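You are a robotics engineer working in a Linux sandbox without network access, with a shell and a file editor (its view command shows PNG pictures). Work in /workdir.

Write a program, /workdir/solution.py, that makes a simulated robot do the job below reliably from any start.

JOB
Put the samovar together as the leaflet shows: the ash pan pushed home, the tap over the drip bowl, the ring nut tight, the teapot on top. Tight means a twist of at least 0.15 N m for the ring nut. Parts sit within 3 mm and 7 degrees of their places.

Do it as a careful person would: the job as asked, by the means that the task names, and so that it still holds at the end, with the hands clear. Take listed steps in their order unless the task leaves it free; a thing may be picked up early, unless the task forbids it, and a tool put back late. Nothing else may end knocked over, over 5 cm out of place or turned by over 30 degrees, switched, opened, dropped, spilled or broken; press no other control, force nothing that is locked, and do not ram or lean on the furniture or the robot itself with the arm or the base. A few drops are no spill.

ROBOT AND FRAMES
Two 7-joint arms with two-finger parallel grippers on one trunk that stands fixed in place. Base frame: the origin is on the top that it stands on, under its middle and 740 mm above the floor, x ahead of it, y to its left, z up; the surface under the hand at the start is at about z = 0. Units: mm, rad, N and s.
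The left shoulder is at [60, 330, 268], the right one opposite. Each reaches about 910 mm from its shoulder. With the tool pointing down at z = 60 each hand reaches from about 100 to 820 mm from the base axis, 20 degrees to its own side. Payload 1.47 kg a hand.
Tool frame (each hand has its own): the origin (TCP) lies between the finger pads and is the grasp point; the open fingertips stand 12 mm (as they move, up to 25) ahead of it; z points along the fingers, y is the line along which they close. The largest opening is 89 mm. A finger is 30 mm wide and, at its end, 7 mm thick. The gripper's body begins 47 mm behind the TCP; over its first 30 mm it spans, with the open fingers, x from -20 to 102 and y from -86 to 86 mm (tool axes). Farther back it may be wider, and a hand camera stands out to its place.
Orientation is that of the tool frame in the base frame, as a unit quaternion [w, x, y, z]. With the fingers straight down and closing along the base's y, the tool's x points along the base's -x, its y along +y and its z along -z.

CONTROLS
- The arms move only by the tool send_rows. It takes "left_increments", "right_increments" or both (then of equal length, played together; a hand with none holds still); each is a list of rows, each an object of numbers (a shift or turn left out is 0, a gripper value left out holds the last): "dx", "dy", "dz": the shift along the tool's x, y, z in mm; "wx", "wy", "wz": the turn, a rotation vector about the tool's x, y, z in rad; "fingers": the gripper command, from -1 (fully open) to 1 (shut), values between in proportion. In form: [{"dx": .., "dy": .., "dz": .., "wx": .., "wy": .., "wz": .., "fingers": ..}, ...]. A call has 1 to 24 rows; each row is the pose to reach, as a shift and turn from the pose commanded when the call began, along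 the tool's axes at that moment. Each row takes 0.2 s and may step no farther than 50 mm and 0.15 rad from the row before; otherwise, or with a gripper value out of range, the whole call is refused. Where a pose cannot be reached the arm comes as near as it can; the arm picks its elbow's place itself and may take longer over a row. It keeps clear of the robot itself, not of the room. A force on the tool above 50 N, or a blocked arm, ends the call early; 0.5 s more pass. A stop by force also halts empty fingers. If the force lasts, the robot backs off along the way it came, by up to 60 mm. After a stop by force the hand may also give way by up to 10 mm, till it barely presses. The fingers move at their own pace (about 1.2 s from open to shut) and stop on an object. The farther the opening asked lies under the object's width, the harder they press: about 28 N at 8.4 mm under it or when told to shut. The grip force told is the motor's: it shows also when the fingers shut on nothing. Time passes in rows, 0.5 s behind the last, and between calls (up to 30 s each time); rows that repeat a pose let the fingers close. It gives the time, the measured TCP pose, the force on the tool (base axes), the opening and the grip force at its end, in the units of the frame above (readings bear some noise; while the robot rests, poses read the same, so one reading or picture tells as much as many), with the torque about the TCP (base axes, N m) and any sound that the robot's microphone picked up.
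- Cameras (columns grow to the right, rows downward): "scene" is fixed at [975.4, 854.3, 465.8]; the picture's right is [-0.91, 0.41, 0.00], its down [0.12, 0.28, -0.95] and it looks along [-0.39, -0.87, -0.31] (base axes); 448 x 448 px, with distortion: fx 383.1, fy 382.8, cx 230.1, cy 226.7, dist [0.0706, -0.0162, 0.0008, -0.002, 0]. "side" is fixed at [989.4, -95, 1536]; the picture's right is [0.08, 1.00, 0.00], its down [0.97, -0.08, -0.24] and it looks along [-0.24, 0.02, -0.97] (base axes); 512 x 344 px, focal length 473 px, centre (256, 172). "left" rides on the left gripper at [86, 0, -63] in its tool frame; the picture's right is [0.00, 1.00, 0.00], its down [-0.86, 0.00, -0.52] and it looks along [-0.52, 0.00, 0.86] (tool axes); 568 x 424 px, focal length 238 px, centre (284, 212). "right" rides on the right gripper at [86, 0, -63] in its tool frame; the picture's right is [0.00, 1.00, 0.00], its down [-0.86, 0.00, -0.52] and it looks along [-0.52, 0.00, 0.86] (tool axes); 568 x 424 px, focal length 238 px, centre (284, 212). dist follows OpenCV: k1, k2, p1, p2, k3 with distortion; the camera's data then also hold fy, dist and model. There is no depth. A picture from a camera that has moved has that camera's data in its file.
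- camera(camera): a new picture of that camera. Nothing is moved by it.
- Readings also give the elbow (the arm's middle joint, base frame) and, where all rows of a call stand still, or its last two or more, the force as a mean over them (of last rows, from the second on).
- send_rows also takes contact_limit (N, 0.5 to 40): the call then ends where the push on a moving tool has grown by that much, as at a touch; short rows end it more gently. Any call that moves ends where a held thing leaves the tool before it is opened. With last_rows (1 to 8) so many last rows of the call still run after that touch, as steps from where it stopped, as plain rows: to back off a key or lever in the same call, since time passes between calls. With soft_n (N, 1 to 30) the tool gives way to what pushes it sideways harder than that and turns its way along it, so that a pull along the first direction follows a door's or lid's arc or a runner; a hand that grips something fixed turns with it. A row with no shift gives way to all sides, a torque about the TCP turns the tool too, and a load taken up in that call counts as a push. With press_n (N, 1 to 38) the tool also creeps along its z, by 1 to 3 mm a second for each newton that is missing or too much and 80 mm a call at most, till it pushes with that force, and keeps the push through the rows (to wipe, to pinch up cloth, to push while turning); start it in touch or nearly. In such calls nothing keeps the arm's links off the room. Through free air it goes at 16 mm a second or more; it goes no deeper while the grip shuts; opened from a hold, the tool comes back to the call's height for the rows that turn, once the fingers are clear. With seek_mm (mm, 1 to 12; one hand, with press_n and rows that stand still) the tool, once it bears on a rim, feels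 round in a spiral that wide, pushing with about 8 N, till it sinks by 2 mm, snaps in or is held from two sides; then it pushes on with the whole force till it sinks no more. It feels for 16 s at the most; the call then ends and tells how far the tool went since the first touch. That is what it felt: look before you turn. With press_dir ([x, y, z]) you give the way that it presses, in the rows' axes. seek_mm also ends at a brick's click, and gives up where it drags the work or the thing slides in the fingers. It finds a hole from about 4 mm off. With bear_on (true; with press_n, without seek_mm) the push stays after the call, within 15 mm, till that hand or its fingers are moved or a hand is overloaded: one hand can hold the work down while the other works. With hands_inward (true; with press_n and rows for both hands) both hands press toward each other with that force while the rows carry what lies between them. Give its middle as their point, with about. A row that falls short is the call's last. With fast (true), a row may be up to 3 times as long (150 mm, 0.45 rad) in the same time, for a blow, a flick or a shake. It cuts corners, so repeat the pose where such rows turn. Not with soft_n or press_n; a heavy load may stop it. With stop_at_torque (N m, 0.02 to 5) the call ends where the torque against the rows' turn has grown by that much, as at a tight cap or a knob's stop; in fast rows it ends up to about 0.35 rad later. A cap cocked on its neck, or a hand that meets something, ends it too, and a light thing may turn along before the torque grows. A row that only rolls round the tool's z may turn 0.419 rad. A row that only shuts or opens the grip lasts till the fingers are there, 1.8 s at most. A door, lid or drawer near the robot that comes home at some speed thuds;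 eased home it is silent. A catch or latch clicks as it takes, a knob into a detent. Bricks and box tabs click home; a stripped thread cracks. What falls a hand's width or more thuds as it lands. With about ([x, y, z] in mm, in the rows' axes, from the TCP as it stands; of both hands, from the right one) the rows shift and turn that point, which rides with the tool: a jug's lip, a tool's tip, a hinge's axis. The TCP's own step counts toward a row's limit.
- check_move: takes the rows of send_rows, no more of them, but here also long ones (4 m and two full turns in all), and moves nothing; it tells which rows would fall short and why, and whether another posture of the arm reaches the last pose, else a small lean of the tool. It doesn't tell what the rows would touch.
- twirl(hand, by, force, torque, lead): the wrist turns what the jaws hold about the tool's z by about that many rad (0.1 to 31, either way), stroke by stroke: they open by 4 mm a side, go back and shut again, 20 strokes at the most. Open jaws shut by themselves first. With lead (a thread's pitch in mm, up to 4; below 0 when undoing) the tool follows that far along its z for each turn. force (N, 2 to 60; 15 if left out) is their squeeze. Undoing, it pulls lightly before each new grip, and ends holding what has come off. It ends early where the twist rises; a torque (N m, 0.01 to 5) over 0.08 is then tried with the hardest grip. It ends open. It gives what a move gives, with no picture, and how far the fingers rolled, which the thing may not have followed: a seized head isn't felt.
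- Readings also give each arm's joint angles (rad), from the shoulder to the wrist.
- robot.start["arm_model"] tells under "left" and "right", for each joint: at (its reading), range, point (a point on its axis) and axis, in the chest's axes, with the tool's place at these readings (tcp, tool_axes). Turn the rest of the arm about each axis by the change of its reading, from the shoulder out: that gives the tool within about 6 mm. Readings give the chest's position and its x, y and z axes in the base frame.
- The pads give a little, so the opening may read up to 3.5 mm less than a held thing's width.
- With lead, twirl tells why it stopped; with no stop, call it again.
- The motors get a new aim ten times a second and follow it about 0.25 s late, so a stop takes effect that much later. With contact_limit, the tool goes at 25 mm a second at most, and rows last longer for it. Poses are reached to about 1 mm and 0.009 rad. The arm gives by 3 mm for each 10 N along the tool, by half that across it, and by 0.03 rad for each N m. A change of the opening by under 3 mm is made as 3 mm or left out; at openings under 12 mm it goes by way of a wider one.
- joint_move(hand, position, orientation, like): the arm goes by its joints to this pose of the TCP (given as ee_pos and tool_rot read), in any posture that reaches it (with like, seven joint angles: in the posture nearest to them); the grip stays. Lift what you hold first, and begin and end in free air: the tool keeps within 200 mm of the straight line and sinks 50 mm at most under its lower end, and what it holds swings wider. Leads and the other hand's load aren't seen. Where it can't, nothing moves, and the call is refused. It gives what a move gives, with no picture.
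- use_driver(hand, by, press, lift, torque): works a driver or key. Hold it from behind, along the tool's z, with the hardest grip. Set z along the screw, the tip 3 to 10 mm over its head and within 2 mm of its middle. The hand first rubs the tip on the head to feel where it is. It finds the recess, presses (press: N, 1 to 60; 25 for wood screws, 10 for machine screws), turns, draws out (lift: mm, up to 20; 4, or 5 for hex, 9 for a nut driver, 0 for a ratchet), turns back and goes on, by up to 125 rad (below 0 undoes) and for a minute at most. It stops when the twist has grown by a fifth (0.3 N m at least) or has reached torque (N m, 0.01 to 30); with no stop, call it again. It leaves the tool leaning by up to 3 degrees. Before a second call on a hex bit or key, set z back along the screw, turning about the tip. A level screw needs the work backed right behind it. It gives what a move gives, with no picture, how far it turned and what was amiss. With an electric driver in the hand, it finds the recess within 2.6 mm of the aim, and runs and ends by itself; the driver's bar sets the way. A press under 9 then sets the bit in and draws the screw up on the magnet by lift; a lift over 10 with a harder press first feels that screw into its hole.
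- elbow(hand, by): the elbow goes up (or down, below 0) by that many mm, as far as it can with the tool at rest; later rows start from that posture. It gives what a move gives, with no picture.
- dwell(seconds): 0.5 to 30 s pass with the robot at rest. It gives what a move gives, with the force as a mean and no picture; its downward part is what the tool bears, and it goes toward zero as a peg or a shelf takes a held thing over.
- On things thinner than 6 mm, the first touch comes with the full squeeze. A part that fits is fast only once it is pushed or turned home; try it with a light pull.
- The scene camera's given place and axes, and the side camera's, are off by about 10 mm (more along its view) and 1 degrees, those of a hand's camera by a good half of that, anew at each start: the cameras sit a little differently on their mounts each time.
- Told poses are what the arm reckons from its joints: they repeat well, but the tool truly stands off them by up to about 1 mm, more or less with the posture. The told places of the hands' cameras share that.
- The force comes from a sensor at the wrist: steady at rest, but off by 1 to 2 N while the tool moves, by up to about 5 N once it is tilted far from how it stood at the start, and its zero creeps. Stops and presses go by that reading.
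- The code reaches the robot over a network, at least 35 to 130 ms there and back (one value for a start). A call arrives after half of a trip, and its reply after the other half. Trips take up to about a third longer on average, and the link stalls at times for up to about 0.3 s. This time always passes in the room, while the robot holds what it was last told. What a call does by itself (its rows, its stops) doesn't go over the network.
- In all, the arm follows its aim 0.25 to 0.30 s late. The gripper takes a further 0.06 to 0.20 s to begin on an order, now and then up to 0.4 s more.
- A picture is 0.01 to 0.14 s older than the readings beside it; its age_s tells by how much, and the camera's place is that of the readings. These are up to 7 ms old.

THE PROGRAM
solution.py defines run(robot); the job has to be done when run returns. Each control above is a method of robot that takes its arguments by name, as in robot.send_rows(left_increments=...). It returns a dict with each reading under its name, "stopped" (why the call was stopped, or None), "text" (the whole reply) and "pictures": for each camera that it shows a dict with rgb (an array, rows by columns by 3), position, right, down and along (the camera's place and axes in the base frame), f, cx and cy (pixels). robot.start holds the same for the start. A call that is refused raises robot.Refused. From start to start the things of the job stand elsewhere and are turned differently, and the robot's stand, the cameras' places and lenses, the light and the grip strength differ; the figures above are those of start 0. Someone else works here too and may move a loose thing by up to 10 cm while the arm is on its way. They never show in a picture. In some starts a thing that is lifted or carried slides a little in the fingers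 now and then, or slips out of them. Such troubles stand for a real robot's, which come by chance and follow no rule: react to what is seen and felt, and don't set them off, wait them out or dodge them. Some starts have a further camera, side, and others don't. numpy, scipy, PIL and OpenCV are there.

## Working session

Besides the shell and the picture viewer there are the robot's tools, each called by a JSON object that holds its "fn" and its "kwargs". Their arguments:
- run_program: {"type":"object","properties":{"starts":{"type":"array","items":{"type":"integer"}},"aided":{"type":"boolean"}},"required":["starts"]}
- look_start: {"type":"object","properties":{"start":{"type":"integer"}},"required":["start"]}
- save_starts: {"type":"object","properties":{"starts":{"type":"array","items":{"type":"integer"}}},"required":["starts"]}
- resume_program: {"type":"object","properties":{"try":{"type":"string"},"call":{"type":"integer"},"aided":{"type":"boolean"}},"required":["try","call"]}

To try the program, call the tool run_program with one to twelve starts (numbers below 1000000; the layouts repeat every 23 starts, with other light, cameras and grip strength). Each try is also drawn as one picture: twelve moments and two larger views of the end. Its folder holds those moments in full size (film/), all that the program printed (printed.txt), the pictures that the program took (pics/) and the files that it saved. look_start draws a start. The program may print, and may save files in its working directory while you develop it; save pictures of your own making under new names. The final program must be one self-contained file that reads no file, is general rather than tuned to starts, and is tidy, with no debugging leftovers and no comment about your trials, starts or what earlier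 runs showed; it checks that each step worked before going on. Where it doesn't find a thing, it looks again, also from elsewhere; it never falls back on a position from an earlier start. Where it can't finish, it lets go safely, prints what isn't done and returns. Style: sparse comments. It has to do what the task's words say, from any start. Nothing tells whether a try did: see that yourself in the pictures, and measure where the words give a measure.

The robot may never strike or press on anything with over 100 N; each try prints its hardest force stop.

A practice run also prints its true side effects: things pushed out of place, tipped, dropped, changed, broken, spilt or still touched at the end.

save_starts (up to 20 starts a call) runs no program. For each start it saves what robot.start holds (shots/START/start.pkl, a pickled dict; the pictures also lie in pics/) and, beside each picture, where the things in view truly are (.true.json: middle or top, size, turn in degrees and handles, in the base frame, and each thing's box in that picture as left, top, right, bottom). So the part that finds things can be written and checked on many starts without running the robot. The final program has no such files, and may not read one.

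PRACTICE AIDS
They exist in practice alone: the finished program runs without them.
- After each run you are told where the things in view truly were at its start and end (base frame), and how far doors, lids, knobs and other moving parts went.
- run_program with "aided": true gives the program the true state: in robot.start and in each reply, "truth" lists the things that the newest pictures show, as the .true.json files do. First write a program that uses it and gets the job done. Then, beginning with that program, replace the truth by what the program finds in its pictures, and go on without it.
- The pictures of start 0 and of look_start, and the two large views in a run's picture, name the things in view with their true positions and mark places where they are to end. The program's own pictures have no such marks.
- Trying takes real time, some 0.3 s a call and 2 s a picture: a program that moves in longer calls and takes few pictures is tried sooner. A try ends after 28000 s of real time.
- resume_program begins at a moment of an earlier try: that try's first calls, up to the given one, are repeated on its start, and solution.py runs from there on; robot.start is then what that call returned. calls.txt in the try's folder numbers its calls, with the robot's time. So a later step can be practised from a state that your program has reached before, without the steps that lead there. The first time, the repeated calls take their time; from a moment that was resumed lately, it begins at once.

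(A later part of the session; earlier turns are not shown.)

View /workdir/runs/030_start8029/film.png

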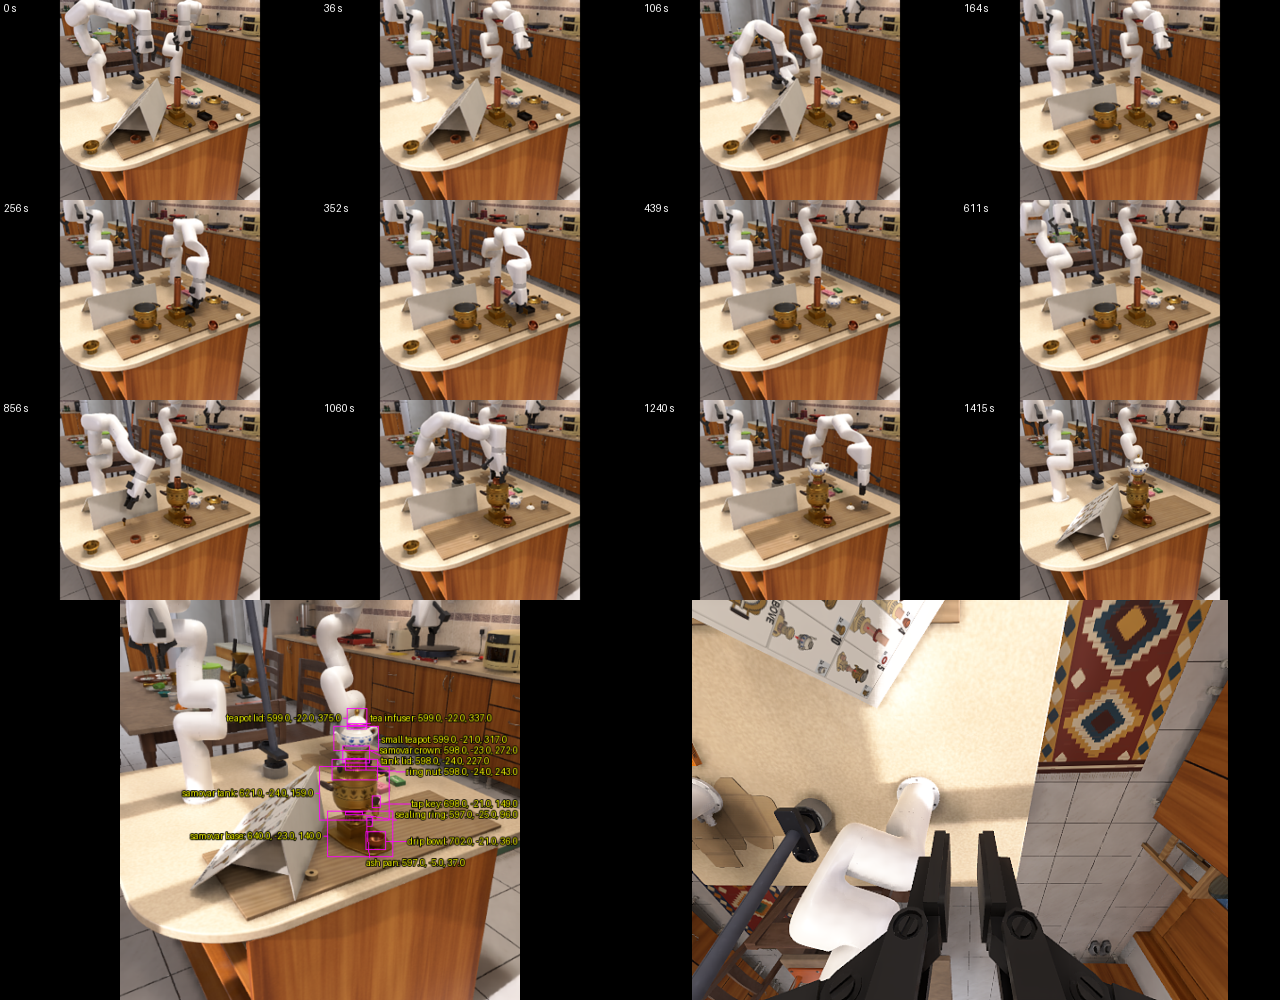

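```bash
cd /workdir; ls; wc -l src/*; cat mk.sh; cat lg.sh; cat ed.py
```

```text
__pycache__
ba2.py
ba_mounts.pkl
ba_test.py
bm.pkl
bm.py
bm0.py
cal.py
cm.py
cm2.py
d4
d5
dbg.py
dbg2.py
dbg3.py
dev.py
devdrop.py
devlf.py
devres.py
devsq.py
devtail.py
devtumble.py
dimfit.py
dplot.py
dr.py
dry.py
e1.py
e2.py
e3.py
ed.py
fing.pkl
fing_fit.py
fl.py
fs.py
idx.pkl
idx.py
ja.py
kh.py
kin_test.py
lg.sh
lib0.py
log.txt
lpose.pkl
meas.py
mk.sh
mont.py
mt.py
mv.py
o1.txt
o2.txt
offl.py
pics
plan_test.py
pres.py
runs
shapes0.py
shots
show2.py
sl.py
slips.py
sm.py
solution.py
src
src_025
src_v1
start0
t.py
t1.py
t2.py
t3.py
tp.py
tr.py
truth_all.txt
ts.py
v
vw.py
zoom.py
   164 src/a_kin.py
   192 src/b_geo.py
   266 src/c_parts.py
   135 src/d_see.py
   207 src/e_find.py
   263 src/f_plan.py
   222 src/g_hand.py
   232 src/h_job.py
   531 src/i_job.py
  2212 total
#!/bin/bash
cd /workdir; cat src/[a-z]_*.py "$@" > solution.py; python3 -m py_compile solution.py
#!/bin/bash
# lg.sh run from to : compact log
awk -v a="$2" -v b="$3" '{split($1,x,"#"); n=x[2]+0} n>=a && n<=b' runs/$1/log.txt | grep -v "^[^ ]*    [lr] joint .*qerr [0-9.]* *$" | sed -E "s/ +/ /g; s/\[ /[/g; s/ \]/]/g; s/'contact_limit'/c/; s/, 'soft_n': 1.5/ s/; s/the force on the tool cha/F/; s/send_ //; s/stopped in row ([0-9]+) \([a-z ]+\): (.{25}).*(heard.*)?/STOP\1 \2 \3/; s/\(real.*//; s/the force on the tool cha/F/; s/samovar //" | cut -c1-${4:-170}
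def sub(fn,a,b,cnt=1):
    import glob
    fn=glob.glob('/workdir/src/'+fn+'_*.py')[0] if len(fn)==1 else fn
    s=open(fn).read(); assert a in s,(fn,a); open(fn,'w').write(s.replace(a,b,cnt))
def swap(fn,start,end,new):
    import glob
    fn=glob.glob('/workdir/src/'+fn+'_*.py')[0]
    s=open(fn).read(); i=s.index(start); j=s.index(end,i+1) if end else len(s); open(fn,'w').write(s[:i]+new+s[j:])
```

```bash
cd /workdir; cat src/h_job.py src/i_job.py | head -420
```

```text
# ---------------------------------------------------------------- the table

FREE = 10, 10, 10, .3, .3, .3
LEVEL = 5, 5, .7, .003, .003, .1
SLIDING = 20, 20, .5, .002, .002, .1
WIDE, FINE = (5, 3, 2, 1.3, .8), (1.3, .8)
GOOD, SURE, FOUND = .3, .42, .45
TABLE = 100, 870, -770, 770
# camera place (y toward the hand's own side), heading and pitch
OVERVIEW = [((330, 300, 570), 0, 14), ((440, 130, 470), 180, 25), ((440, 420, 500), -150, 35),
            ((600, 490, 420), -70, 25), ((700, 320, 400), 0, 14), ((700, 90, 400), 0, 14), ((540, 260, 420), 0, 27)]


def around(p, x, y):
    return p[0] - x, p[0] + x, p[1] - y, p[1] + y


def unspun(T, like):
    """The pose turned about its own axis to agree with `like`."""
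    return T @ upright((0, 0, 0), -yaw_of(inv(like) @ T))


class Station:
    """The robot and what it knows of the table: moving about and finding things."""

    def __init__(self, robot):
        self.robot = robot
        self.hands = [Hand(robot, name) for name in HANDS]
        self.base, self.parts = make_parts()
        self.tank, self.nut = (part for part in self.parts if part.name in ('samovar tank', 'ring nut'))
        self.board, self.leaflet, self.stand = make_fixtures()
        self.unseen = Part('unseen', Shape(200, air=[box(170, 850, -700, 700, 0, 275)]), margin=0)
        self.unseen.pose, self.doubts, self.borrowed = np.eye(4), set(), None
        self.plan = Planner(self.hands, [self.unseen, self.board, self.leaflet, self.stand, self.base] + self.parts)

    def assembly(self):
        return [self.base] + [part for part in self.parts if part.placed]

    def loose(self):
        return [part for part in self.parts if not part.placed]

    # moving

    def go(self, hand, q):
        path = self.plan.route(hand, q)
        if path is None:
            raise Setback('no clear way for the arm')
        for stop in path:
            start = hand.q
            arrived = hand.jump(stop)
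            hand.check_grip()
            if not arrived:
                hand.blocked.append(hand.arm.balls(hand.q)[0])
                hand.jump(start)
                raise Setback('the arm was stopped on its way')

    def approach(self, hand, T):
        """Bring the hand to where a straight move leads to the pose."""
        q, ok = hand.arm.solve(backed(T, BACK), hand.arm.solve(T)[0])
        if not ok[0]:
            raise Setback('out of reach')
        self.go(self.use(hand), q[0])

    def park(self, hand):
        if hand.from_rest() > 20:
            self.go(hand, hand.rest)

    def use(self, hand):
        self.park(self.hands[hand is self.hands[0]])
        return hand

    def hand_at_work(self):
        return max(self.hands, key=Hand.from_rest)

    def hand_near(self, p):
        return self.use(min(self.hands, key=lambda hand: norm(hand.arm.shoulder - p)))

    @contextmanager
    def as_if_parked(self):
        actual = [(hand.q, hand.pose) for hand in self.hands]
        for hand in self.hands:
            hand.q, hand.pose = hand.rest, hand.arm.pose(hand.rest)[0]
        try:
            yield
        finally:
            for hand, state in zip(self.hands, actual):
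                hand.q, hand.pose = state

    # seeing

    def overview(self, hand):
        """Pictures of the hand's half of the table from high up."""
        side, pictures = np.sign(hand.arm.shoulder[1]), [hand.picture()]
        for (x, y, z), heading, pitch in OVERVIEW:
            R = hand_axes(side * rad(heading), rad(pitch))
            q, ok = hand.arm.solve([frame([x, side * y, z + lift] - R @ MOUNT[:3, 3], R) for lift in (0, 70, 140)])
            ok &= self.plan.room(self.use(hand), q, hand.width, self.plan.known()).min(1) > 5
            if ok.any():
                self.go(hand, q[ok.argmax()])
                pictures.append(hand.picture())
        return pictures

    def views_at(self, hand, target, distance, count, part=None, besides=()):
        views, eyes = [], [view.eye for view in besides]
        while len(views) < count and len(eyes) < len(besides) + count + 2:
            for more in (0, 60, 130):
                cost, q = self.plan.viewpoint(hand, target, distance + more, part, eyes)
                if cost < 8:
                    break
            if not np.isfinite(cost):
                break
            eyes.append(apply(hand.arm.pose(q)[0], MOUNT[:3, 3]))
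            with suppress(Setback):
                self.go(hand, q)
                views.append(hand.look())
        return views

    def views_of(self, part, hand, besides=()):
        return self.views_at(hand, apply(part.pose, part.sight), 130 + 1.3 * part.shape.radius, 2, part, besides)

    def refit(self, part, views, give=FREE, start=None, **options):
        start = part.pose if start is None else start
        M, match = fit([(part.shape, start)], views, bodies(self.plan.known(part, self.board)), give, **options)
        T = M @ start
        return unspun(T, start) if part.turns == ROUND else T, match

    def settle(self, part, views, start):
        """The best fit of a loose part near that pose, stood level where it nearly is."""
        fits = (self.refit(part, views, start=T) for T in [start] + variants(part, start, self.board))
        T, match = max(fits, key=lambda fitted: fitted[1] - (part.lowest(fitted[0]) < -10))
        floor = 12 * (T[2, 3] > 6)
        if tilt_of(T) < .07 and abs(T[2, 3] - floor) < 5.5:
            T, match = self.refit(part, views, LEVEL, upright([*T[:2, 3], floor], yaw_of(T)), blurs=FINE)
            T = upright([*T[:2, 3], floor], yaw_of(T))
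        elif tilt_of(T) > FALLEN and part.shape.radius < 100:
            foot = min(apply(inv(self.board.pose) @ T, part.shape.skin), key=lambda p: p[2])
            T = raised(T, np.clip(12 * within(foot, self.board.shape.bounds, 0) - foot[2], -4, 4))
        return T, match

    # finding

    def find_board(self, views, tops):
        board, ways = self.board, [upright((0, 0, 0), rad(yaw)) for yaw in np.arange(-9, 10, 1.5)]
        T, match = best_fit(self.refit(board, views, SLIDING, T, blurs=WIDE[:-1])
                            for _, T in islice(scan(board.shape, ways, tops, (400, 750, -350, 350)), 4))
        if match < .2:
            raise Setback('the board was not found')
        board.pose = upright(T[:3, 3] * [1, 1, 0], yaw_of(T))
        self.stand.pose = board.pose @ frame(self.stand.at)

    def find_leaflet(self, views):
        leaflet = self.leaflet
        for sheet in islice(sloping_sheets(matched_points(views)), 3):
            T, match = best_fit(self.refit(leaflet, views, (8, 8, 5, .03, .03, .03), T, blurs=WIDE[:-1])
                                for T in leaflet_poses(leaflet.shape, *sheet))
            if match > .35 or len(sheet[0]) > 80:
                leaflet.pose, leaflet.lost = T, False
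                break

    def rated(self, part, views, tops, area, fallen=False):
        """(rating, pose) at the likeliest places that no other thing takes up."""
        others, peaks, rough, found = self.plan.known(part, self.board, self.stand), [], [], []
        for ways in stances(part, fallen):
            peaks += islice((peak for peak in islice(scan(part.shape, ways, tops, area), 25)
                             if not any(overlaps(part, peak[1], other) for other in others)), 8)
        for _, T in sorted(peaks, key=lambda peak: -peak[0])[:30]:
            if near := nearest_views(views, apply(T, part.shape.centre), 4):
                rough.append((*self.refit(part, near, start=T, blurs=WIDE[1 - fallen:3]), near))
        for T, _, near in sorted(rough, key=lambda fitted: -fitted[1])[:5]:
            T, match = self.settle(part, near, T)
            steady = tilt_of(T) < .6 or any(abs(tilt_of(T) - tilt_of(R)) < .2 for R in rests(part))
            if -4 < part.lowest(T) < 20:
                found.append((match + .3 * colour_match(part.shape, T, near) - .15 * (not steady), T))
        return found

    def find(self, parts, views, tops, area, enough=.6):
        """Give the parts the poses that fit best, the big ones first and no two in one place."""
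        for part in parts:
            part.pose = None
        big = sorted((part for part in parts if part.shape.radius > 60), key=lambda part: -part.shape.radius)
        ratings = {}
        for group in [[part] for part in big] + [[part for part in parts if part not in big]]:
            for part, (rating, T) in zip(group, shared_out(group, [self.rated(p, views, tops, area) for p in group])):
                part.pose, ratings[part] = T if rating > FOUND else None, rating
        for part in parts:
            if ratings[part] < enough and part is not self.base:
                for rating, T in self.rated(part, views, tops, area, fallen=True):
                    if rating > max(ratings[part], FOUND) + .05:
                        part.pose, ratings[part] = T, rating
            part.lost = part.pose is None

    def survey(self):
        """Look over the whole table and find all that is loose; the first time also how the cameras sit."""
        views, first = [], self.board.pose is None
        for hand in self.hands:
            hand.grip(WIDEST)
            self.park(hand)
        for hand in self.hands:
            pictures = self.overview(hand)
            if first:
                hand.calibrate(pictures)
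            views += [hand.view(picture) for picture in pictures]
        self.interpret(views, first)

    def interpret(self, views, first):
        tops, self.unseen.pose = [TopView(view) for view in views], None
        try:
            if first:
                self.find_board(views, tops)
            if first or self.leaflet.lost:
                self.find_leaflet(views)
            missing = [self.base] * (first or self.base.lost) + self.loose()
            self.find(missing, views, tops, around(self.board.pose[:3, 3], 260, 560) if first else TABLE)
        finally:
            self.unseen.pose = np.eye(4) if self.base.pose is None else None

    def search(self, part):
        """Look for a lost part near where it was."""
        if part.pose is not None:
            p = part.centre() * [1, 1, 0] + 30 * UP
            views = self.views_at(self.hand_near(p), p, 260 + part.shape.radius, 3, part)
            self.find([part], views, [TopView(view) for view in views], around(p, 150, 150), enough=.8)

    def inspect(self, part, hand):
        views = self.views_of(part, hand)
        T, match = self.settle(part, views, part.pose)
        if match < SURE:
            raise part.missed('is not where it was')
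        part.pose = T
        return views


# ---------------------------------------------------------------- the job

HELD = 1.2, 1.2, .4, .05, .05, .05
SLID = 2.5, 2.5, 2.5, .08, .08, .08
STANDING = 3, 3, .3, .002, .002, .01
SEATED = 3, 3, .4, .004, .004, .1
LEVEL_NUDGES = [(x, 0) for x in (0, 1.7, -1.7, 3.2, -3.2, .8, -.8)]
NUDGES = [(0, 0), (1.8, 0), (-1.2, 1.5), (-1, -1.7), (0, 0), (1.2, 2.5), (-3, 0), (1.5, -2.5)]
TRIES = 5
TIGHT = .2


def apart(A, B):
    return norm(A[:3, 3] - B[:3, 3]), norm(turn_of(A[:3, :3] @ B[:3, :3].T))


def levelled(M, p):
    """The level motion that takes the point p across the table as M does."""
    spin = upright((0, 0, 0), yaw_of(M))
    return shifted(spin, (apply(M, p) - apply(spin, p)) * [1, 1, 0])


class Job(Station):
    """Taking, putting and checking the parts."""

    # taking

    def choose(self, part, place, entry):
        with self.as_if_parked():
            choice = self.plan.transfer(part, place, entry)
        if choice is None:
            raise Setback(f'no grip for the {part.name}')
        return choice

    def take(self, part, place, entry):
        """Grasp the part with a grip that suits the place; returns the hand."""
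        views = self.inspect(part, self.use(self.choose(part, place, entry)[0]))
        hand, T, grip = self.choose(part, place, entry)
        self.approach(hand, T)
        hand.grip(part.opening)
        view = hand.look()
        pose, match = self.settle(part, views + [view], part.pose)
        fresh = self.refit(part, [view], (1, 1, 1, .02, .02, .02), pose, blurs=FINE)[1]
        pose = unspun(pose, part.pose) if part.spins == ROUND else pose
        planned, T = T, pose @ inv(part.pose) @ T
        if min(match, fresh) < GOOD or np.any(np.greater(apart(T, planned), (4, .15))):
            raise Setback(f'the {part.name} has moved')
        part.pose = pose
        self.grasp(part, hand, T, grip)
        return hand

    def fetch(self, part, place, entry):
        hand = self.take(part, place, entry)
        for height, pace in (15, 5), (45, 12):
            hand.move(raised(hand.pose, height), pace)
            hand.check_grip()
        self.check_load(hand, hand.look())
        return hand

    def grasp(self, part, hand, T, grip):
        part.tried.append(T[:3, :3])
        if not (hand.move(backed(T, 35), contact_limit=8) and hand.move(T, 5, contact_limit=6)):
            hand.move(backed(T, BACK))
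            raise Setback(f'the fingers met something at the {part.name}')
        hand.grip(min(part.widths) - part.squeeze)
        misfit = abs(hand.width + 1.5 - np.array(part.widths))
        grip = upright((0, 0, 0), misfit.argmin() * np.pi / 2) @ grip
        if misfit.min() > 3.5:
            hand.grip(part.opening)
            hand.move(backed(T, BACK))
            raise Setback(f'the grip missed the {part.name}')
        hand.load, hand.hold, hand.held, hand.bumped = part, hand.width, inv(hand.pose) @ T @ inv(grip), False
        hand.held[1, 3] -= (hand.held @ grip)[1, 3]

    def check_load(self, hand, view):
        """Update how the load sits in the fingers."""
        hand.check_grip()
        part = hand.load
        expected = len(view.outline(part.shape, hand.load_pose())[0]) + 1

        def fitted(start, give=SLID):
            T, match = self.refit(part, [view], give, start, blurs=WIDE)
            return T, match * min(1.15 * len(view.outline(part.shape, T)[0]) / expected, 1)

        T, match = fitted(hand.load_pose(), HELD)
        for _ in range(2):
            slid = best_fit(map(fitted, hand.slides(T)))
            if slid[1] <= 1.135 * match:
                break
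            T, match = slid
        if match < .25:
            raise Setback(f'the {part.name} has shifted in the fingers')
        hand.held, part.pose, view.load = inv(hand.pose) @ T, T, [(part.shape, T)]

    # putting

    def carry(self, hand, place, entry):
        """Bring the load over the start of its way in; returns the pose it is to get."""
        twins, cost = self.plan.puts(hand, hand.load, place, entry, inv(hand.held)[None])
        T = twins @ inv(hand.held)
        q, _ = hand.arm.solve(shifted(T, standoff(entry, HOVER)), hand.arm.solve(T)[0])
        cost = cost[:, 0] + .3 * abs(q - hand.q).max(1)
        if not np.isfinite(cost.min()):
            raise Setback(f'the {hand.load.name} cannot be put with this grip')
        self.go(hand, q[cost.argmin()])
        return twins[cost.argmin()]

    def sight(self, part, views, focus):
        """The correction to the pose of the samovar, without the part, that these views give near `focus`."""
        group = [other for other in self.assembly() if other is not part]
        others = [other for other in self.plan.known(self.board, *group) if other is not part or part.placed]
        M, match = fit(bodies(group), views, bodies(others), STANDING, focus=focus)
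        if match < .15 and part.shape.radius < 75:
            raise self.base.missed('is not where it was')
        return M if match > GOOD else np.eye(4)

    def sight_in(self, hand, goal, entry, views):
        """The goal as the hand's camera sees it, with one more picture."""
        views.append(hand.look())
        self.check_load(hand, views[-1])
        focus = goal[:3, 3] + entry
        return levelled(self.sight(hand.load, views[-2:], focus), focus) @ goal

    def advance(self, hand, goal, way):
        """Move the load by feel toward the goal, slowly at first; returns how far short it stays."""
        part, level = hand.load, way[2] == 0
        beyond = 0 if part.drop else 3
        for reach, pace, limit in zip((12, np.inf), (1.4, 10), part.push):
            left = hand.load_pose()[:3, 3] - goal[:3, 3]
            step = min(left @ way + beyond, reach) * way + level * (reach > 12) * (left[2] - 1) * UP
            if not hand.bring(shifted(hand.load_pose(), -step), pace, contact_limit=limit, soft_n=1.5):
                break
            if left @ way + beyond <= reach:
                break
        return (hand.load_pose()[:3, 3] - goal[:3, 3]) @ way

    def feed(self, hand, goal, seen, entry, start, views):
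        """Put the load in from `start` on its way to the goal; where it sticks, try again beside that."""
        part, way = hand.load, unit(entry)
        for nudge in NUDGES if way[2] else LEVEL_NUDGES:
            hand.bring(shifted(seen, standoff(start, 3) + goal[:3, :2] @ nudge), 4, contact_limit=5)
            short = self.advance(hand, seen, way)
            if short < part.short:
                hand.let_go()
                return
            start = min(short + 3, norm(entry)) * way
            hand.bring(shifted(hand.load_pose(), (norm(start) + 5 - short) * way), 4, contact_limit=8)
            seen = self.sight_in(hand, goal, entry, views)
        if hand.bring(shifted(hand.load_pose(), entry - start), 10, contact_limit=10):
            hand.bring(shifted(seen, standoff(entry, HOVER)), 8, contact_limit=8)
            raise Setback(f'the {part.name} will not go in')
        hand.let_go()

    @contextmanager
    def placing(self, hand):
        """What leaves the fingers on its way in counts as placed until a look says otherwise."""
        part, part.placed = hand.load, False
        try:
            yield
        except Setback:
            if hand.load:
                raise
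        part.count_placed()

    def insert(self, hand):
        place, entry = hand.load.lead_in()
        seen = goal = self.carry(hand, place, entry)
        views = []
        with self.placing(hand):
            for gap in (HOVER, 8):
                hand.bring(shifted(seen, standoff(entry, gap)), 8, contact_limit=8)
                seen = self.sight_in(hand, goal, entry, views)
            self.feed(hand, goal, seen, entry, entry, views)

    def set_down(self, hand, spot):
        goal = self.carry(hand, raised(spot, 8), 0 * UP)
        with suppress(Setback):
            self.check_load(hand, hand.look())
        if hand.load and hand.bring(goal, 8, contact_limit=6):
            hand.bring(raised(goal, -13), 3, contact_limit=5)
        if hand.load:
            hand.let_go()

    def put_away(self, hand):
        """Get rid of the load: on a free spot if there is one, else on what lies below."""
        part, grip = hand.load, inv(hand.held)[None]
```

```bash
cd /workdir; cat src/h_job.py src/i_job.py | tail -n +421
```

```text
        spots = (T for T in islice(self.plan.free_spots(part, self.board, self.base.pose[:3, 3]), 80)
                 if np.isfinite(self.plan.puts(hand, part, raised(T, 8), 0 * UP, grip)[1]).any())
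        for spot in islice(spots, 3):
            with suppress(Setback):
                self.set_down(hand, spot)
            if not hand.load:
                return
        hand.move(raised(hand.pose, -part.lowest(hand.load_pose())), 10, contact_limit=5)
        hand.let_go().lost = True

    # checking

    def shift_samovar(self, M):
        for part in self.assembly():
            part.pose = M @ part.pose

    def own_edges(self, part, views):
        """How clearly those edges of a placed part show that the parts below it don't account for."""
        below, found = bodies(other for other in self.assembly() if other is not part), [0]
        for view in views:
            p, tangent, _ = view.outline(part.shape, part.pose, below)
            behind = [view.outline(*body, below[:k] + below[k + 1:])[0] for k, body in enumerate(below)]
            own = cdist(view.project(p), view.project(np.concatenate(behind))).min(1, initial=np.inf) > 3.5
            found += list(view.edges(p[own], tangent[own], 1.3)[2]) if own.any() else []
        return np.mean(found)

    def measure(self, part, views):
        """Add to the views of a placed part; tells whether it sits as it should."""
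        views += self.views_of(part, self.hand_at_work(), views)
        focus = part.centre()
        M = self.sight(part, views, focus)
        self.shift_samovar(M)
        home, entry = part.seated(), part.home()[:3, :3] @ part.entry
        part.pose, match = self.refit(part, views, SEATED, home)
        starts = [home]
        if match < SURE:
            starts += [shifted(home, s * unit(entry)) for s in np.arange(12, norm(entry) + 9, 12)]
            starts += [shifted(home, entry) @ frame(R=turn(ring_points(.4, 0, a))) for a in np.arange(5) * 1.26]
        T, loose_match = best_fit(self.refit(part, views, FREE, start) for start in starts)
        if loose_match > match + .08 and T[2, 3] > home[2, 3] - 3.5:
            part.pose, match = T, loose_match
        present = match > GOOD and self.own_edges(part, views) > part.plain
        self.shift_samovar(levelled(M, focus) @ inv(M))
        if not present:
            raise part.missed('is not in its place')
        distance, angle = apart(part.pose, part.nearest_home())
        return distance < part.leeway and angle < rad(4.5)

    def sits_well(self, part):
        views = []
        return self.measure(part, views) or self.measure(part, views)

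    def adjust(self, part):
        """Take a part that sits badly and put it right."""
        part.suit_grips()
        hand, T, grip = self.choose(part, part.pose, 0 * UP)
        self.approach(hand, T)
        hand.grip(part.opening)
        goal, entry = raised(part.nearest_home(), part.drop), part.lead_in()[1]
        depth = max((part.pose[:3, 3] - goal[:3, 3]) @ unit(entry), 0)
        self.grasp(part, hand, T, grip)
        with self.placing(hand):
            hand.bring(raised(hand.load_pose(), 2), 2, contact_limit=12)
            self.feed(hand, goal, goal, entry, depth * unit(entry), [])

    def confirm(self, part):
        self.doubts.discard(part.name)
        for _ in range(2):
            if self.sits_well(part):
                return
            distance, angle = apart(part.pose, part.nearest_home())
            if part.fin and distance < part.leeway and tilt_of(part.pose) < .08:
                self.square_up(part)
            elif norm(part.entry) < 60 and angle > .3:
                part.placed = False
                raise Setback(f'the {part.name} sits askew')
            else:
                (self.tighten if part is self.nut else self.adjust)(part)
        if not self.sits_well(part):
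            if apart(part.pose, part.nearest_home())[0] > 5:
                raise Setback(f'the {part.name} will not sit in its place')
            self.doubts.add(part.name)

    def easiest(self, T, width, target):
        """The (hand, tool pose) that gets most easily to one of the poses with that opening, or None."""
        legs = [(backed(T, d), width, self.plan.known()) for d in APPROACH]
        with self.as_if_parked():
            cost = np.array([self.plan.rate(hand, legs, target)[0] for hand in self.hands])
        return (self.hands[cost.min(1).argmin()], T[cost.min(0).argmin()]) if np.isfinite(cost.min()) else None

    def square_up(self, part):
        """Turn a part that pivots freely to its place by closing the fingers on its fin."""
        poses, width, opening = part.fin
        choice = self.easiest(part.home() @ poses, opening, part)
        if choice:
            hand, T = choice
            self.approach(hand, T)
            hand.grip(opening)
            M = self.sight(part, [hand.look()], T[:3, 3])
            if hand.move(levelled(M, T[:3, 3]) @ T, 8, contact_limit=5):
                hand.grip(width - 3)
                hand.grip(opening)
            hand.back_off()

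    def nut_grip(self):
        nut = self.nut
        return self.easiest(nut.home() @ pinches((0, 0, 11), 12, nut.width, range(0, 360, 30), [0]), nut.opening, nut)

    def tighten(self, nut):
        choice = self.nut_grip()
        if choice is None:
            raise Setback('the ring nut is out of reach')
        hand, T = choice
        self.approach(hand, T)
        hand.grip(nut.width + 12)
        try:
            view = hand.look()
            nut.pose = raised(nut.home(), 6)
            M = self.sight(nut, [view], nut.centre())
            hand.move(M @ T, 8, contact_limit=6)
            hand.grip(nut.width - 4)
            if abs(hand.width - nut.width + 1) > 2.5:
                raise nut.missed('is not on the chimney')
            if not any(hand.twirl(TIGHT + .05) and hand.resists(nut.width, TIGHT) for _ in range(6)):
                raise Setback('the ring nut will not get tight')
        finally:
            hand.grip(nut.width + 12)
            hand.back_off()
        nut.pose = nut.home()

    # making way

    def buildable(self):
        """Whether each part in turn could be put on the base where it stands."""
        poses, passed = [part.pose for part in self.parts], True
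        for part in self.parts:
            part.pose = None
            part.suit_grips()
        for part in self.parts:
            passed = passed and self.plan.can_put(part) and (part is not self.nut or self.nut_grip())
            part.pose, part.placed = part.home(), True
        for part, pose in zip(self.parts, poses):
            part.pose, part.placed = pose, False
            part.suit_grips()
        return passed

    def handy(self, part):
        """Whether a part that is to be moved by its foot could then be taken the usual way."""
        part.suit_grips()
        passed = self.plan.can_take(part)
        part.suit_grips(footed=True)
        return passed

    def hindrances(self, part):
        """Things whose moving would help the part to its place, each with the test that its new spot has to pass."""
        plan, loose = self.plan, [p for p in self.loose() if p is not part and p.pose is not None]
        bare, direct = len(self.assembly()) == 1, lambda: plan.transfer(part, *part.lead_in())
        if bare and not self.buildable():
            stuck = self.base
            yield stuck, lambda: plan.can_put(part) and self.buildable()
            yield stuck, self.buildable
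        elif direct():
            return
        else:
            stuck = part
            if tilt_of(part.pose) > FALLEN and part.turns == ROUND and (part.footed or not plan.can_take(part)):
                part.suit_grips(footed=True)
                yield part, partial(self.handy, part)
                part.suit_grips()
            yield part, (lambda: True) if part.footed else direct
            for test in direct, lambda: plan.can_put(part) and plan.can_take(part):
                blockers = plan.blockers(test, loose)
                for stuck in blockers[::-1]:
                    yield stuck, partial(plan.without, [p for p in blockers if p is not stuck], test)
            if bare:
                yield self.base, lambda: direct() and self.buildable()
        for other in sorted(loose, key=stuck.distance):
            if 0 < stuck.distance(other) < 220:
                yield other, lambda: min(other.distance(stuck), other.distance(self.base)) > 220
        raise Setback(f'the {part.name} is out of reach')

    def spot_for(self, part, wanted):
        """A free spot that the part can be brought to and where the test `wanted` passes, or None."""
        takes, pose = [self.plan.takes(hand, part) for hand in self.hands], part.pose
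        for spot in islice(self.plan.free_spots(part, self.board, self.base.pose[:3, 3]), 80):
            if self.plan.transfer(part, spot, 0 * UP, takes):
                part.pose = spot
                suits, part.pose = wanted(), pose
                if suits:
                    return spot
        return None

    def set_aside(self, part, spot):
        if part.bulky:
            hand = self.take(part, spot, 0 * UP)
            if part.lift:
                hand.bring(raised(part.pose, part.lift), 8, contact_limit=25)
                hand.bring(raised(spot, part.lift), 8, contact_limit=15)
            hand.bring(spot, 4, contact_limit=4 if part.lift else 25)
            hand.let_go()
        else:
            hand = self.fetch(part, spot, 0 * UP)
            self.set_down(hand, spot)
        part.tried = []
        self.inspect(part, hand)
        part.suit_grips()

    def make_way(self, part):
        """Move what keeps the part from going straight to its place."""
        for _ in range(6):
            try:
                with self.as_if_parked():
                    moves = ((thing, self.spot_for(thing, wanted)) for thing, wanted in self.hindrances(part))
                    move = next((move for move in moves if move[1] is not None), None)
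            except Setback:
                self.inspect(part, self.hand_near(part.centre()))
                raise
            if move is None:
                return
            self.set_aside(*move)

    def move_leaflet(self, goal, shifts, lift):
        """Carry the fallen leaflet by its ridge to the goal, or to the first free place that far beside it."""
        leaflet, leaflet.lift = self.leaflet, lift
        self.empty_hands()
        if leaflet.lost:
            self.survey()
        heading = np.arctan2(-goal[0, 1], goal[1, 1])
        tent = resting(leaflet.shape, about_z(heading) @ about_y(-rad(99)), 0)
        spots = (shifted(tent, apply(goal, leaflet.shape.centre) * [1, 1, 0] + shift) for shift in shifts)
        with self.as_if_parked():
            spot = next((T for T in spots if self.plan.transfer(leaflet, T, 0 * UP)), None)
        if spot is None:
            raise Setback('the leaflet cannot be moved')
        if norm((leaflet.centre() - apply(spot, leaflet.shape.centre))[:2]) > 20:
            self.set_aside(leaflet, spot)

    def uncover(self):
        """If the leaflet has fallen over the board and what is on it, lay it beside the board."""
        leaflet, T = self.leaflet, self.leaflet.pose
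        if T is not None and tilt_of(T) > FALLEN and overlaps(leaflet, T, self.board):
            self.borrowed = T
            beside = resting(leaflet.shape, about_z(np.pi * (T[1, 1] < 0)) @ about_y(-rad(99)), 0)
            beside = shifted(beside, [self.board.pose[0, 3] - 315, leaflet.centre()[1], 0])
            self.persist(self.move_leaflet, beside, [(0, y, 0) for y in (0, -50, 50, -100, 100)], 150)
            self.survey()

    def put_back(self):
        if self.borrowed is not None:
            away = unit((apply(self.borrowed, self.leaflet.shape.centre) - self.base.pose[:3, 3]) * [1, 1, 0])
            self.persist(self.move_leaflet, self.borrowed, [d * away for d in (12, 20, 30, 40)], 50)
            self.borrowed = None

    # the steps

    def locate(self, part, due=False):
        """Find a lost part: near where it was, on the samovar if it is due there, or anywhere."""
        self.search(part)
        if part.lost and due:
            part.pose = part.home()
            part.count_placed()
            with suppress(Setback):
                self.measure(part, [])
        if part.lost:
            part.pose = None
            self.survey()
        if part.lost:
            raise Setback(f'the {part.name} was not found')

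    def empty_hands(self):
        for hand in self.hands:
            if hand.load:
                self.put_away(hand)

    def recover(self, wanted):
        """Find what has been lost."""
        self.empty_hands()
        if self.base.lost:
            placed = self.assembly()[1:]
            for part in placed:
                part.pose = None
            self.locate(self.base)
            for part in placed:
                part.pose = part.home()
        for part in self.loose():
            if part.lost and (part is wanted or part.pose is not None):
                self.locate(part, part is wanted)

    def mount(self, part):
        self.recover(part)
        for other in self.loose():
            other.suit_grips()
        if not part.placed:
            self.make_way(part)
            self.insert(self.fetch(part, *part.lead_in()))
        if part is self.nut:
            self.tighten(part)
        self.confirm(part)
        if part is self.tank and abs(yaw_of(inv(part.home()) @ part.pose)) > .015:
            self.square_up(part)
            self.confirm(part)
        for hand in self.hands:
            hand.blocked.clear()

    def persist(self, step, *args):
        """Repeat the step after a setback, till the same one has come too often; halfway, look over the table anew."""
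        met = []
        while True:
            try:
                if met and met.count(met[-1]) == 3 and self.base.pose is not None:
                    self.empty_hands()
                    self.survey()
                return step(*args)
            except Setback as setback:
                met.append(str(setback))
                if met.count(met[-1]) == TRIES:
                    raise

    def finish(self):
        self.empty_hands()
        for hand in self.hands:
            with suppress(Setback):
                self.park(hand)


def run(robot):
    job = Job(robot)
    # what lies open is looked at once more at the end, as the later steps shake it
    steps = job.parts + [part for part in job.parts if part.exposed]
    try:
        job.persist(job.survey)
        job.uncover()
        while steps:
            job.persist(job.mount, steps[0])
            steps.pop(0)
        job.put_back()
    except Setback as setback:
        left = [part.name for part in job.parts if part in steps[:1] or not part.placed]
        left += ['putting the leaflet back'] * (job.borrowed is not None)
        print(f'Stopped: {setback}. Not done: {", ".join(left)}.')
    job.finish()
    for name in job.doubts:
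        print(f'In doubt: the {name} sits a little off its place.')
```

```bash
cd /workdir; ./lg.sh 030_start8017 205 300 190
```

```text
375s#205 settle tank lid [72, 73] m=0.70 [464.8 176.9 12.] err [-0.2 -0.1 0.] tilt 0.0/0 yaw 0.2
382s#207 r [0 0 0] at [476.6 122.7 126.9] F [0.2 -0.4 -0.1] w 28.1 0.0 
382s#208 settle tank lid [72, 73, 74] m=0.63 [465. 177.1 12.] err [0. 0.1 -0.] tilt 0.0/0 yaw -0.2
382s#208 fit tank lid [74] m=0.61 [465.6 177. 12.3] err [0.6 -0. 0.3] tilt 0.3/0 yaw -0.3
382s#208 grasp tank lid right 
385s#209 r [-0.7 0.2 35.3] {c: 8} at [467.2 123.9 93.1] F [0. 0.2 0.3] w 28.1 0.0 
387s#210 r [0.3 -0.1 34.9] {c: 6} at [459.1 125.6 58.9] F [0.1 -0.2 0.4] w 28.1 0.0 
389s#211 r [0 0 0] at [459.1 125.7 58.9] F [0. -0.4 0.] w 14.8 19.8 
390s#212 r [-3.9 -0. -14.5] at [458.9 126.3 74.4] F [0.2 0.1 -0.2] w 0.0 16.7 STOP5 the held thing left the t 
392s#213 r [0 0 0] at [458.9 126.2 74.4] F [0.2 0. 0.1] w 24.0 0.0 
394s#214 r [0. -0. -25.] at [464.8 125.3 98.5] F [-0.1 0. 0.1] w 24.0 0.1 
395s#215 r [0. 0. -45.] at [476.8 122.9 142.1] F [0.1 -0.2 0.2] w 24.0 0.0 
395s#215 SETBACK mount the tank lid slipped out
395s#215 mount tank lid 
395s#215 locate tank lid 
395s#215 search tank lid 
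407s#223 find tank lid [464.6 177.4 12.] tilt 0 err [-0.4 0.4 0.] tilt 0.0/0 yaw -44.9
407s#223 take tank lid 
425s#224 inspect tank lid right 
432s#229 settle tank lid [78, 79] m=0.58 [465.2 177.7 12.] err [0.2 0.7 0.] tilt 0.0/0 yaw -43.3
438s#232 r [0 0 0] at [411.5 162.1 126.7] F [0.3 -0.1 -0.2] w 28.1 0.0 
438s#233 settle tank lid [78, 79, 80] m=0.54 [465.1 177.8 12.] err [0.1 0.8 0.] tilt 0.0/0 yaw -36.3
438s#233 fit tank lid [80] m=0.52 [464.8 177.9 12.6] err [-0.2 0.9 0.6] tilt 0.1/0 yaw -36.3
438s#233 SETBACK take the tank lid has moved
438s#233 mount tank lid 
438s#233 take tank lid 
438s#233 inspect tank lid right 
444s#237 settle tank lid [81, 82] m=0.57 [465.1 177.7 12.] err [0.1 0.7 0.] tilt 0.0/0 yaw -36.2
448s#239 r [0 0 0] at [442.6 126.7 126.4] F [-0.1 0. -0.2] w 28.1 0.0 
448s#240 settle tank lid [81, 82, 83] m=0.50 [465.4 177.5 12.] err [0.4 0.5 0.] tilt 0.0/0 yaw -41.0
448s#240 fit tank lid [83] m=0.51 [465.8 176.9 12.3] err [0.8 -0. 0.3] tilt 0.1/0 yaw -40.9
448s#240 SETBACK take the tank lid has moved
448s#240 mount tank lid 
448s#240 take tank lid 
448s#240 inspect tank lid right 
453s#244 settle tank lid [84, 85] m=0.55 [465.9 177.1 12.] err [0.9 0.1 0.] tilt 0.0/0 yaw -36.5
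459s#247 r [0 0 0] at [442.4 126.6 127.3] F [-0.4 0. 0.2] w 28.1 0.0 
459s#248 settle tank lid [84, 85, 86] m=0.54 [465.8 177.2 12.] err [0.8 0.2 0.] tilt 0.0/0 yaw -40.5
459s#248 fit tank lid [86] m=0.51 [465.7 177.2 12.5] err [0.7 0.3 0.5] tilt 0.2/0 yaw -40.5
459s#248 grasp tank lid right 
463s#249 r [-3.4 1.1 36.3] {c: 8} at [433.6 134.8 93.4] F [0. 0. 0.2] w 28.1 0.1 
465s#250 r [-0.1 0.1 35.4] {c: 6} at [427.7 141.3 58.7] F [-0.2 -0.4 1.] w 28.1 0.1 
467s#251 r [0 0 0] at [426.8 141.5 58.9] F [-0.3 0.1 -0.2] w 0.0 16.7 
469s#252 r [0 0 0] at [426.8 141.5 58.9] F [-0.1 -0.2 0.2] w 28.1 0.0 
470s#253 r [-0. -0.8 -70.4] at [439.3 127.6 126.7] F [-0.1 0.1 0.1] w 28.1 0.1 
470s#253 SETBACK grasp the grip missed the tank lid
470s#253 mount tank lid 
470s#253 take tank lid 
470s#253 inspect tank lid right 
475s#257 settle tank lid [87, 88] m=0.56 [465.8 177.2 12.] err [0.8 0.2 0.] tilt 0.0/0 yaw -47.0
481s#259 r [0 0 0] at [411.4 165. 127.2] F [-0.4 0.1 0.] w 28.1 0.1 
481s#260 settle tank lid [87, 88, 89] m=0.49 [465.6 177.5 12.] err [0.6 0.5 -0.] tilt 0.0/0 yaw -46.6
481s#260 fit tank lid [89] m=0.50 [465. 178. 12.6] err [-0. 1.1 0.6] tilt 0.2/0 yaw -46.4
481s#260 grasp tank lid right 
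484s#261 r [0.3 -0.4 35.2] {c: 8} at [416. 157.2 92.8] F [0. 0.1 0.] w 28.1 0.2 
486s#262 r [-0.2 0.4 34.8] {c: 6} at [422.2 150. 59.8] F [-0.2 -1.2 1.9] w 27.6 0.1 
488s#263 r [0 0 0] at [421.9 150.2 59.5] F [0. 0.2 0.3] w 0.0 16.3 
490s#264 r [0 0 0] at [421.9 150.2 59.5] F [-0.1 0. 0.2] w 28.1 0.1 
491s#265 r [-0.4 -0.6 -69.7] at [410.9 164.4 126.8] F [-0.1 0. 0.] w 28.1 0.1 
491s#265 SETBACK grasp the grip missed the tank lid
491s#265 mount tank lid 
491s#265 take tank lid 
491s#265 inspect tank lid right 
498s#269 settle tank lid [90, 91] m=0.56 [465.3 178.2 12.] err [0.3 0.2 0.] tilt 0.0/0 yaw -47.4
503s#271 r [0 0 0] at [411.3 166.5 126.8] F [-0.4 0.3 -0.1] w 28.1 0.1 
503s#272 settle tank lid [90, 91, 92] m=0.51 [465.5 178. 12.] err [0.5 0. 0.] tilt 0.0/0 yaw -48.1
503s#272 fit tank lid [92] m=0.55 [466.1 177.4 12.6] err [1. -0.6 0.6] tilt 0.2/0 yaw -48.2
503s#272 grasp tank lid right 
506s#273 r [-0.9 0.6 34.6] {c: 8} at [415.5 158.6 92.6] F [0. 0. 0.1] w 28.1 0.0 
508s#274 r [-0. -0.5 34.5] {c: 6} at [420.9 151.8 59.5] F [0.2 0.5 0.2] w 28.1 0.0 
510s#275 r [0 0 0] at [420.7 151.8 59.4] F [0.2 0.6 0.4] w 0.0 16.7 
512s#276 r [0 0 0] at [420.7 151.8 59.4] F [0.1 0.4 0.5] w 28.1 0.0 
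513s#277 r [0. -0. -69.8] at [411. 166.8 127.] F [0.2 0.2 0.1] w 28.1 0.0 
513s#277 SETBACK grasp the grip missed the tank lid
513s#277 survey 
515s#278 l [0 0 0] at [309.9 460.2 518.] F [0.4 0. -0.2] w 88.8 0.1 
517s#279 r [0 0 0] at [410.9 166.7 126.8] F [0.2 0.1 0.] w 88.4 0.0 
```

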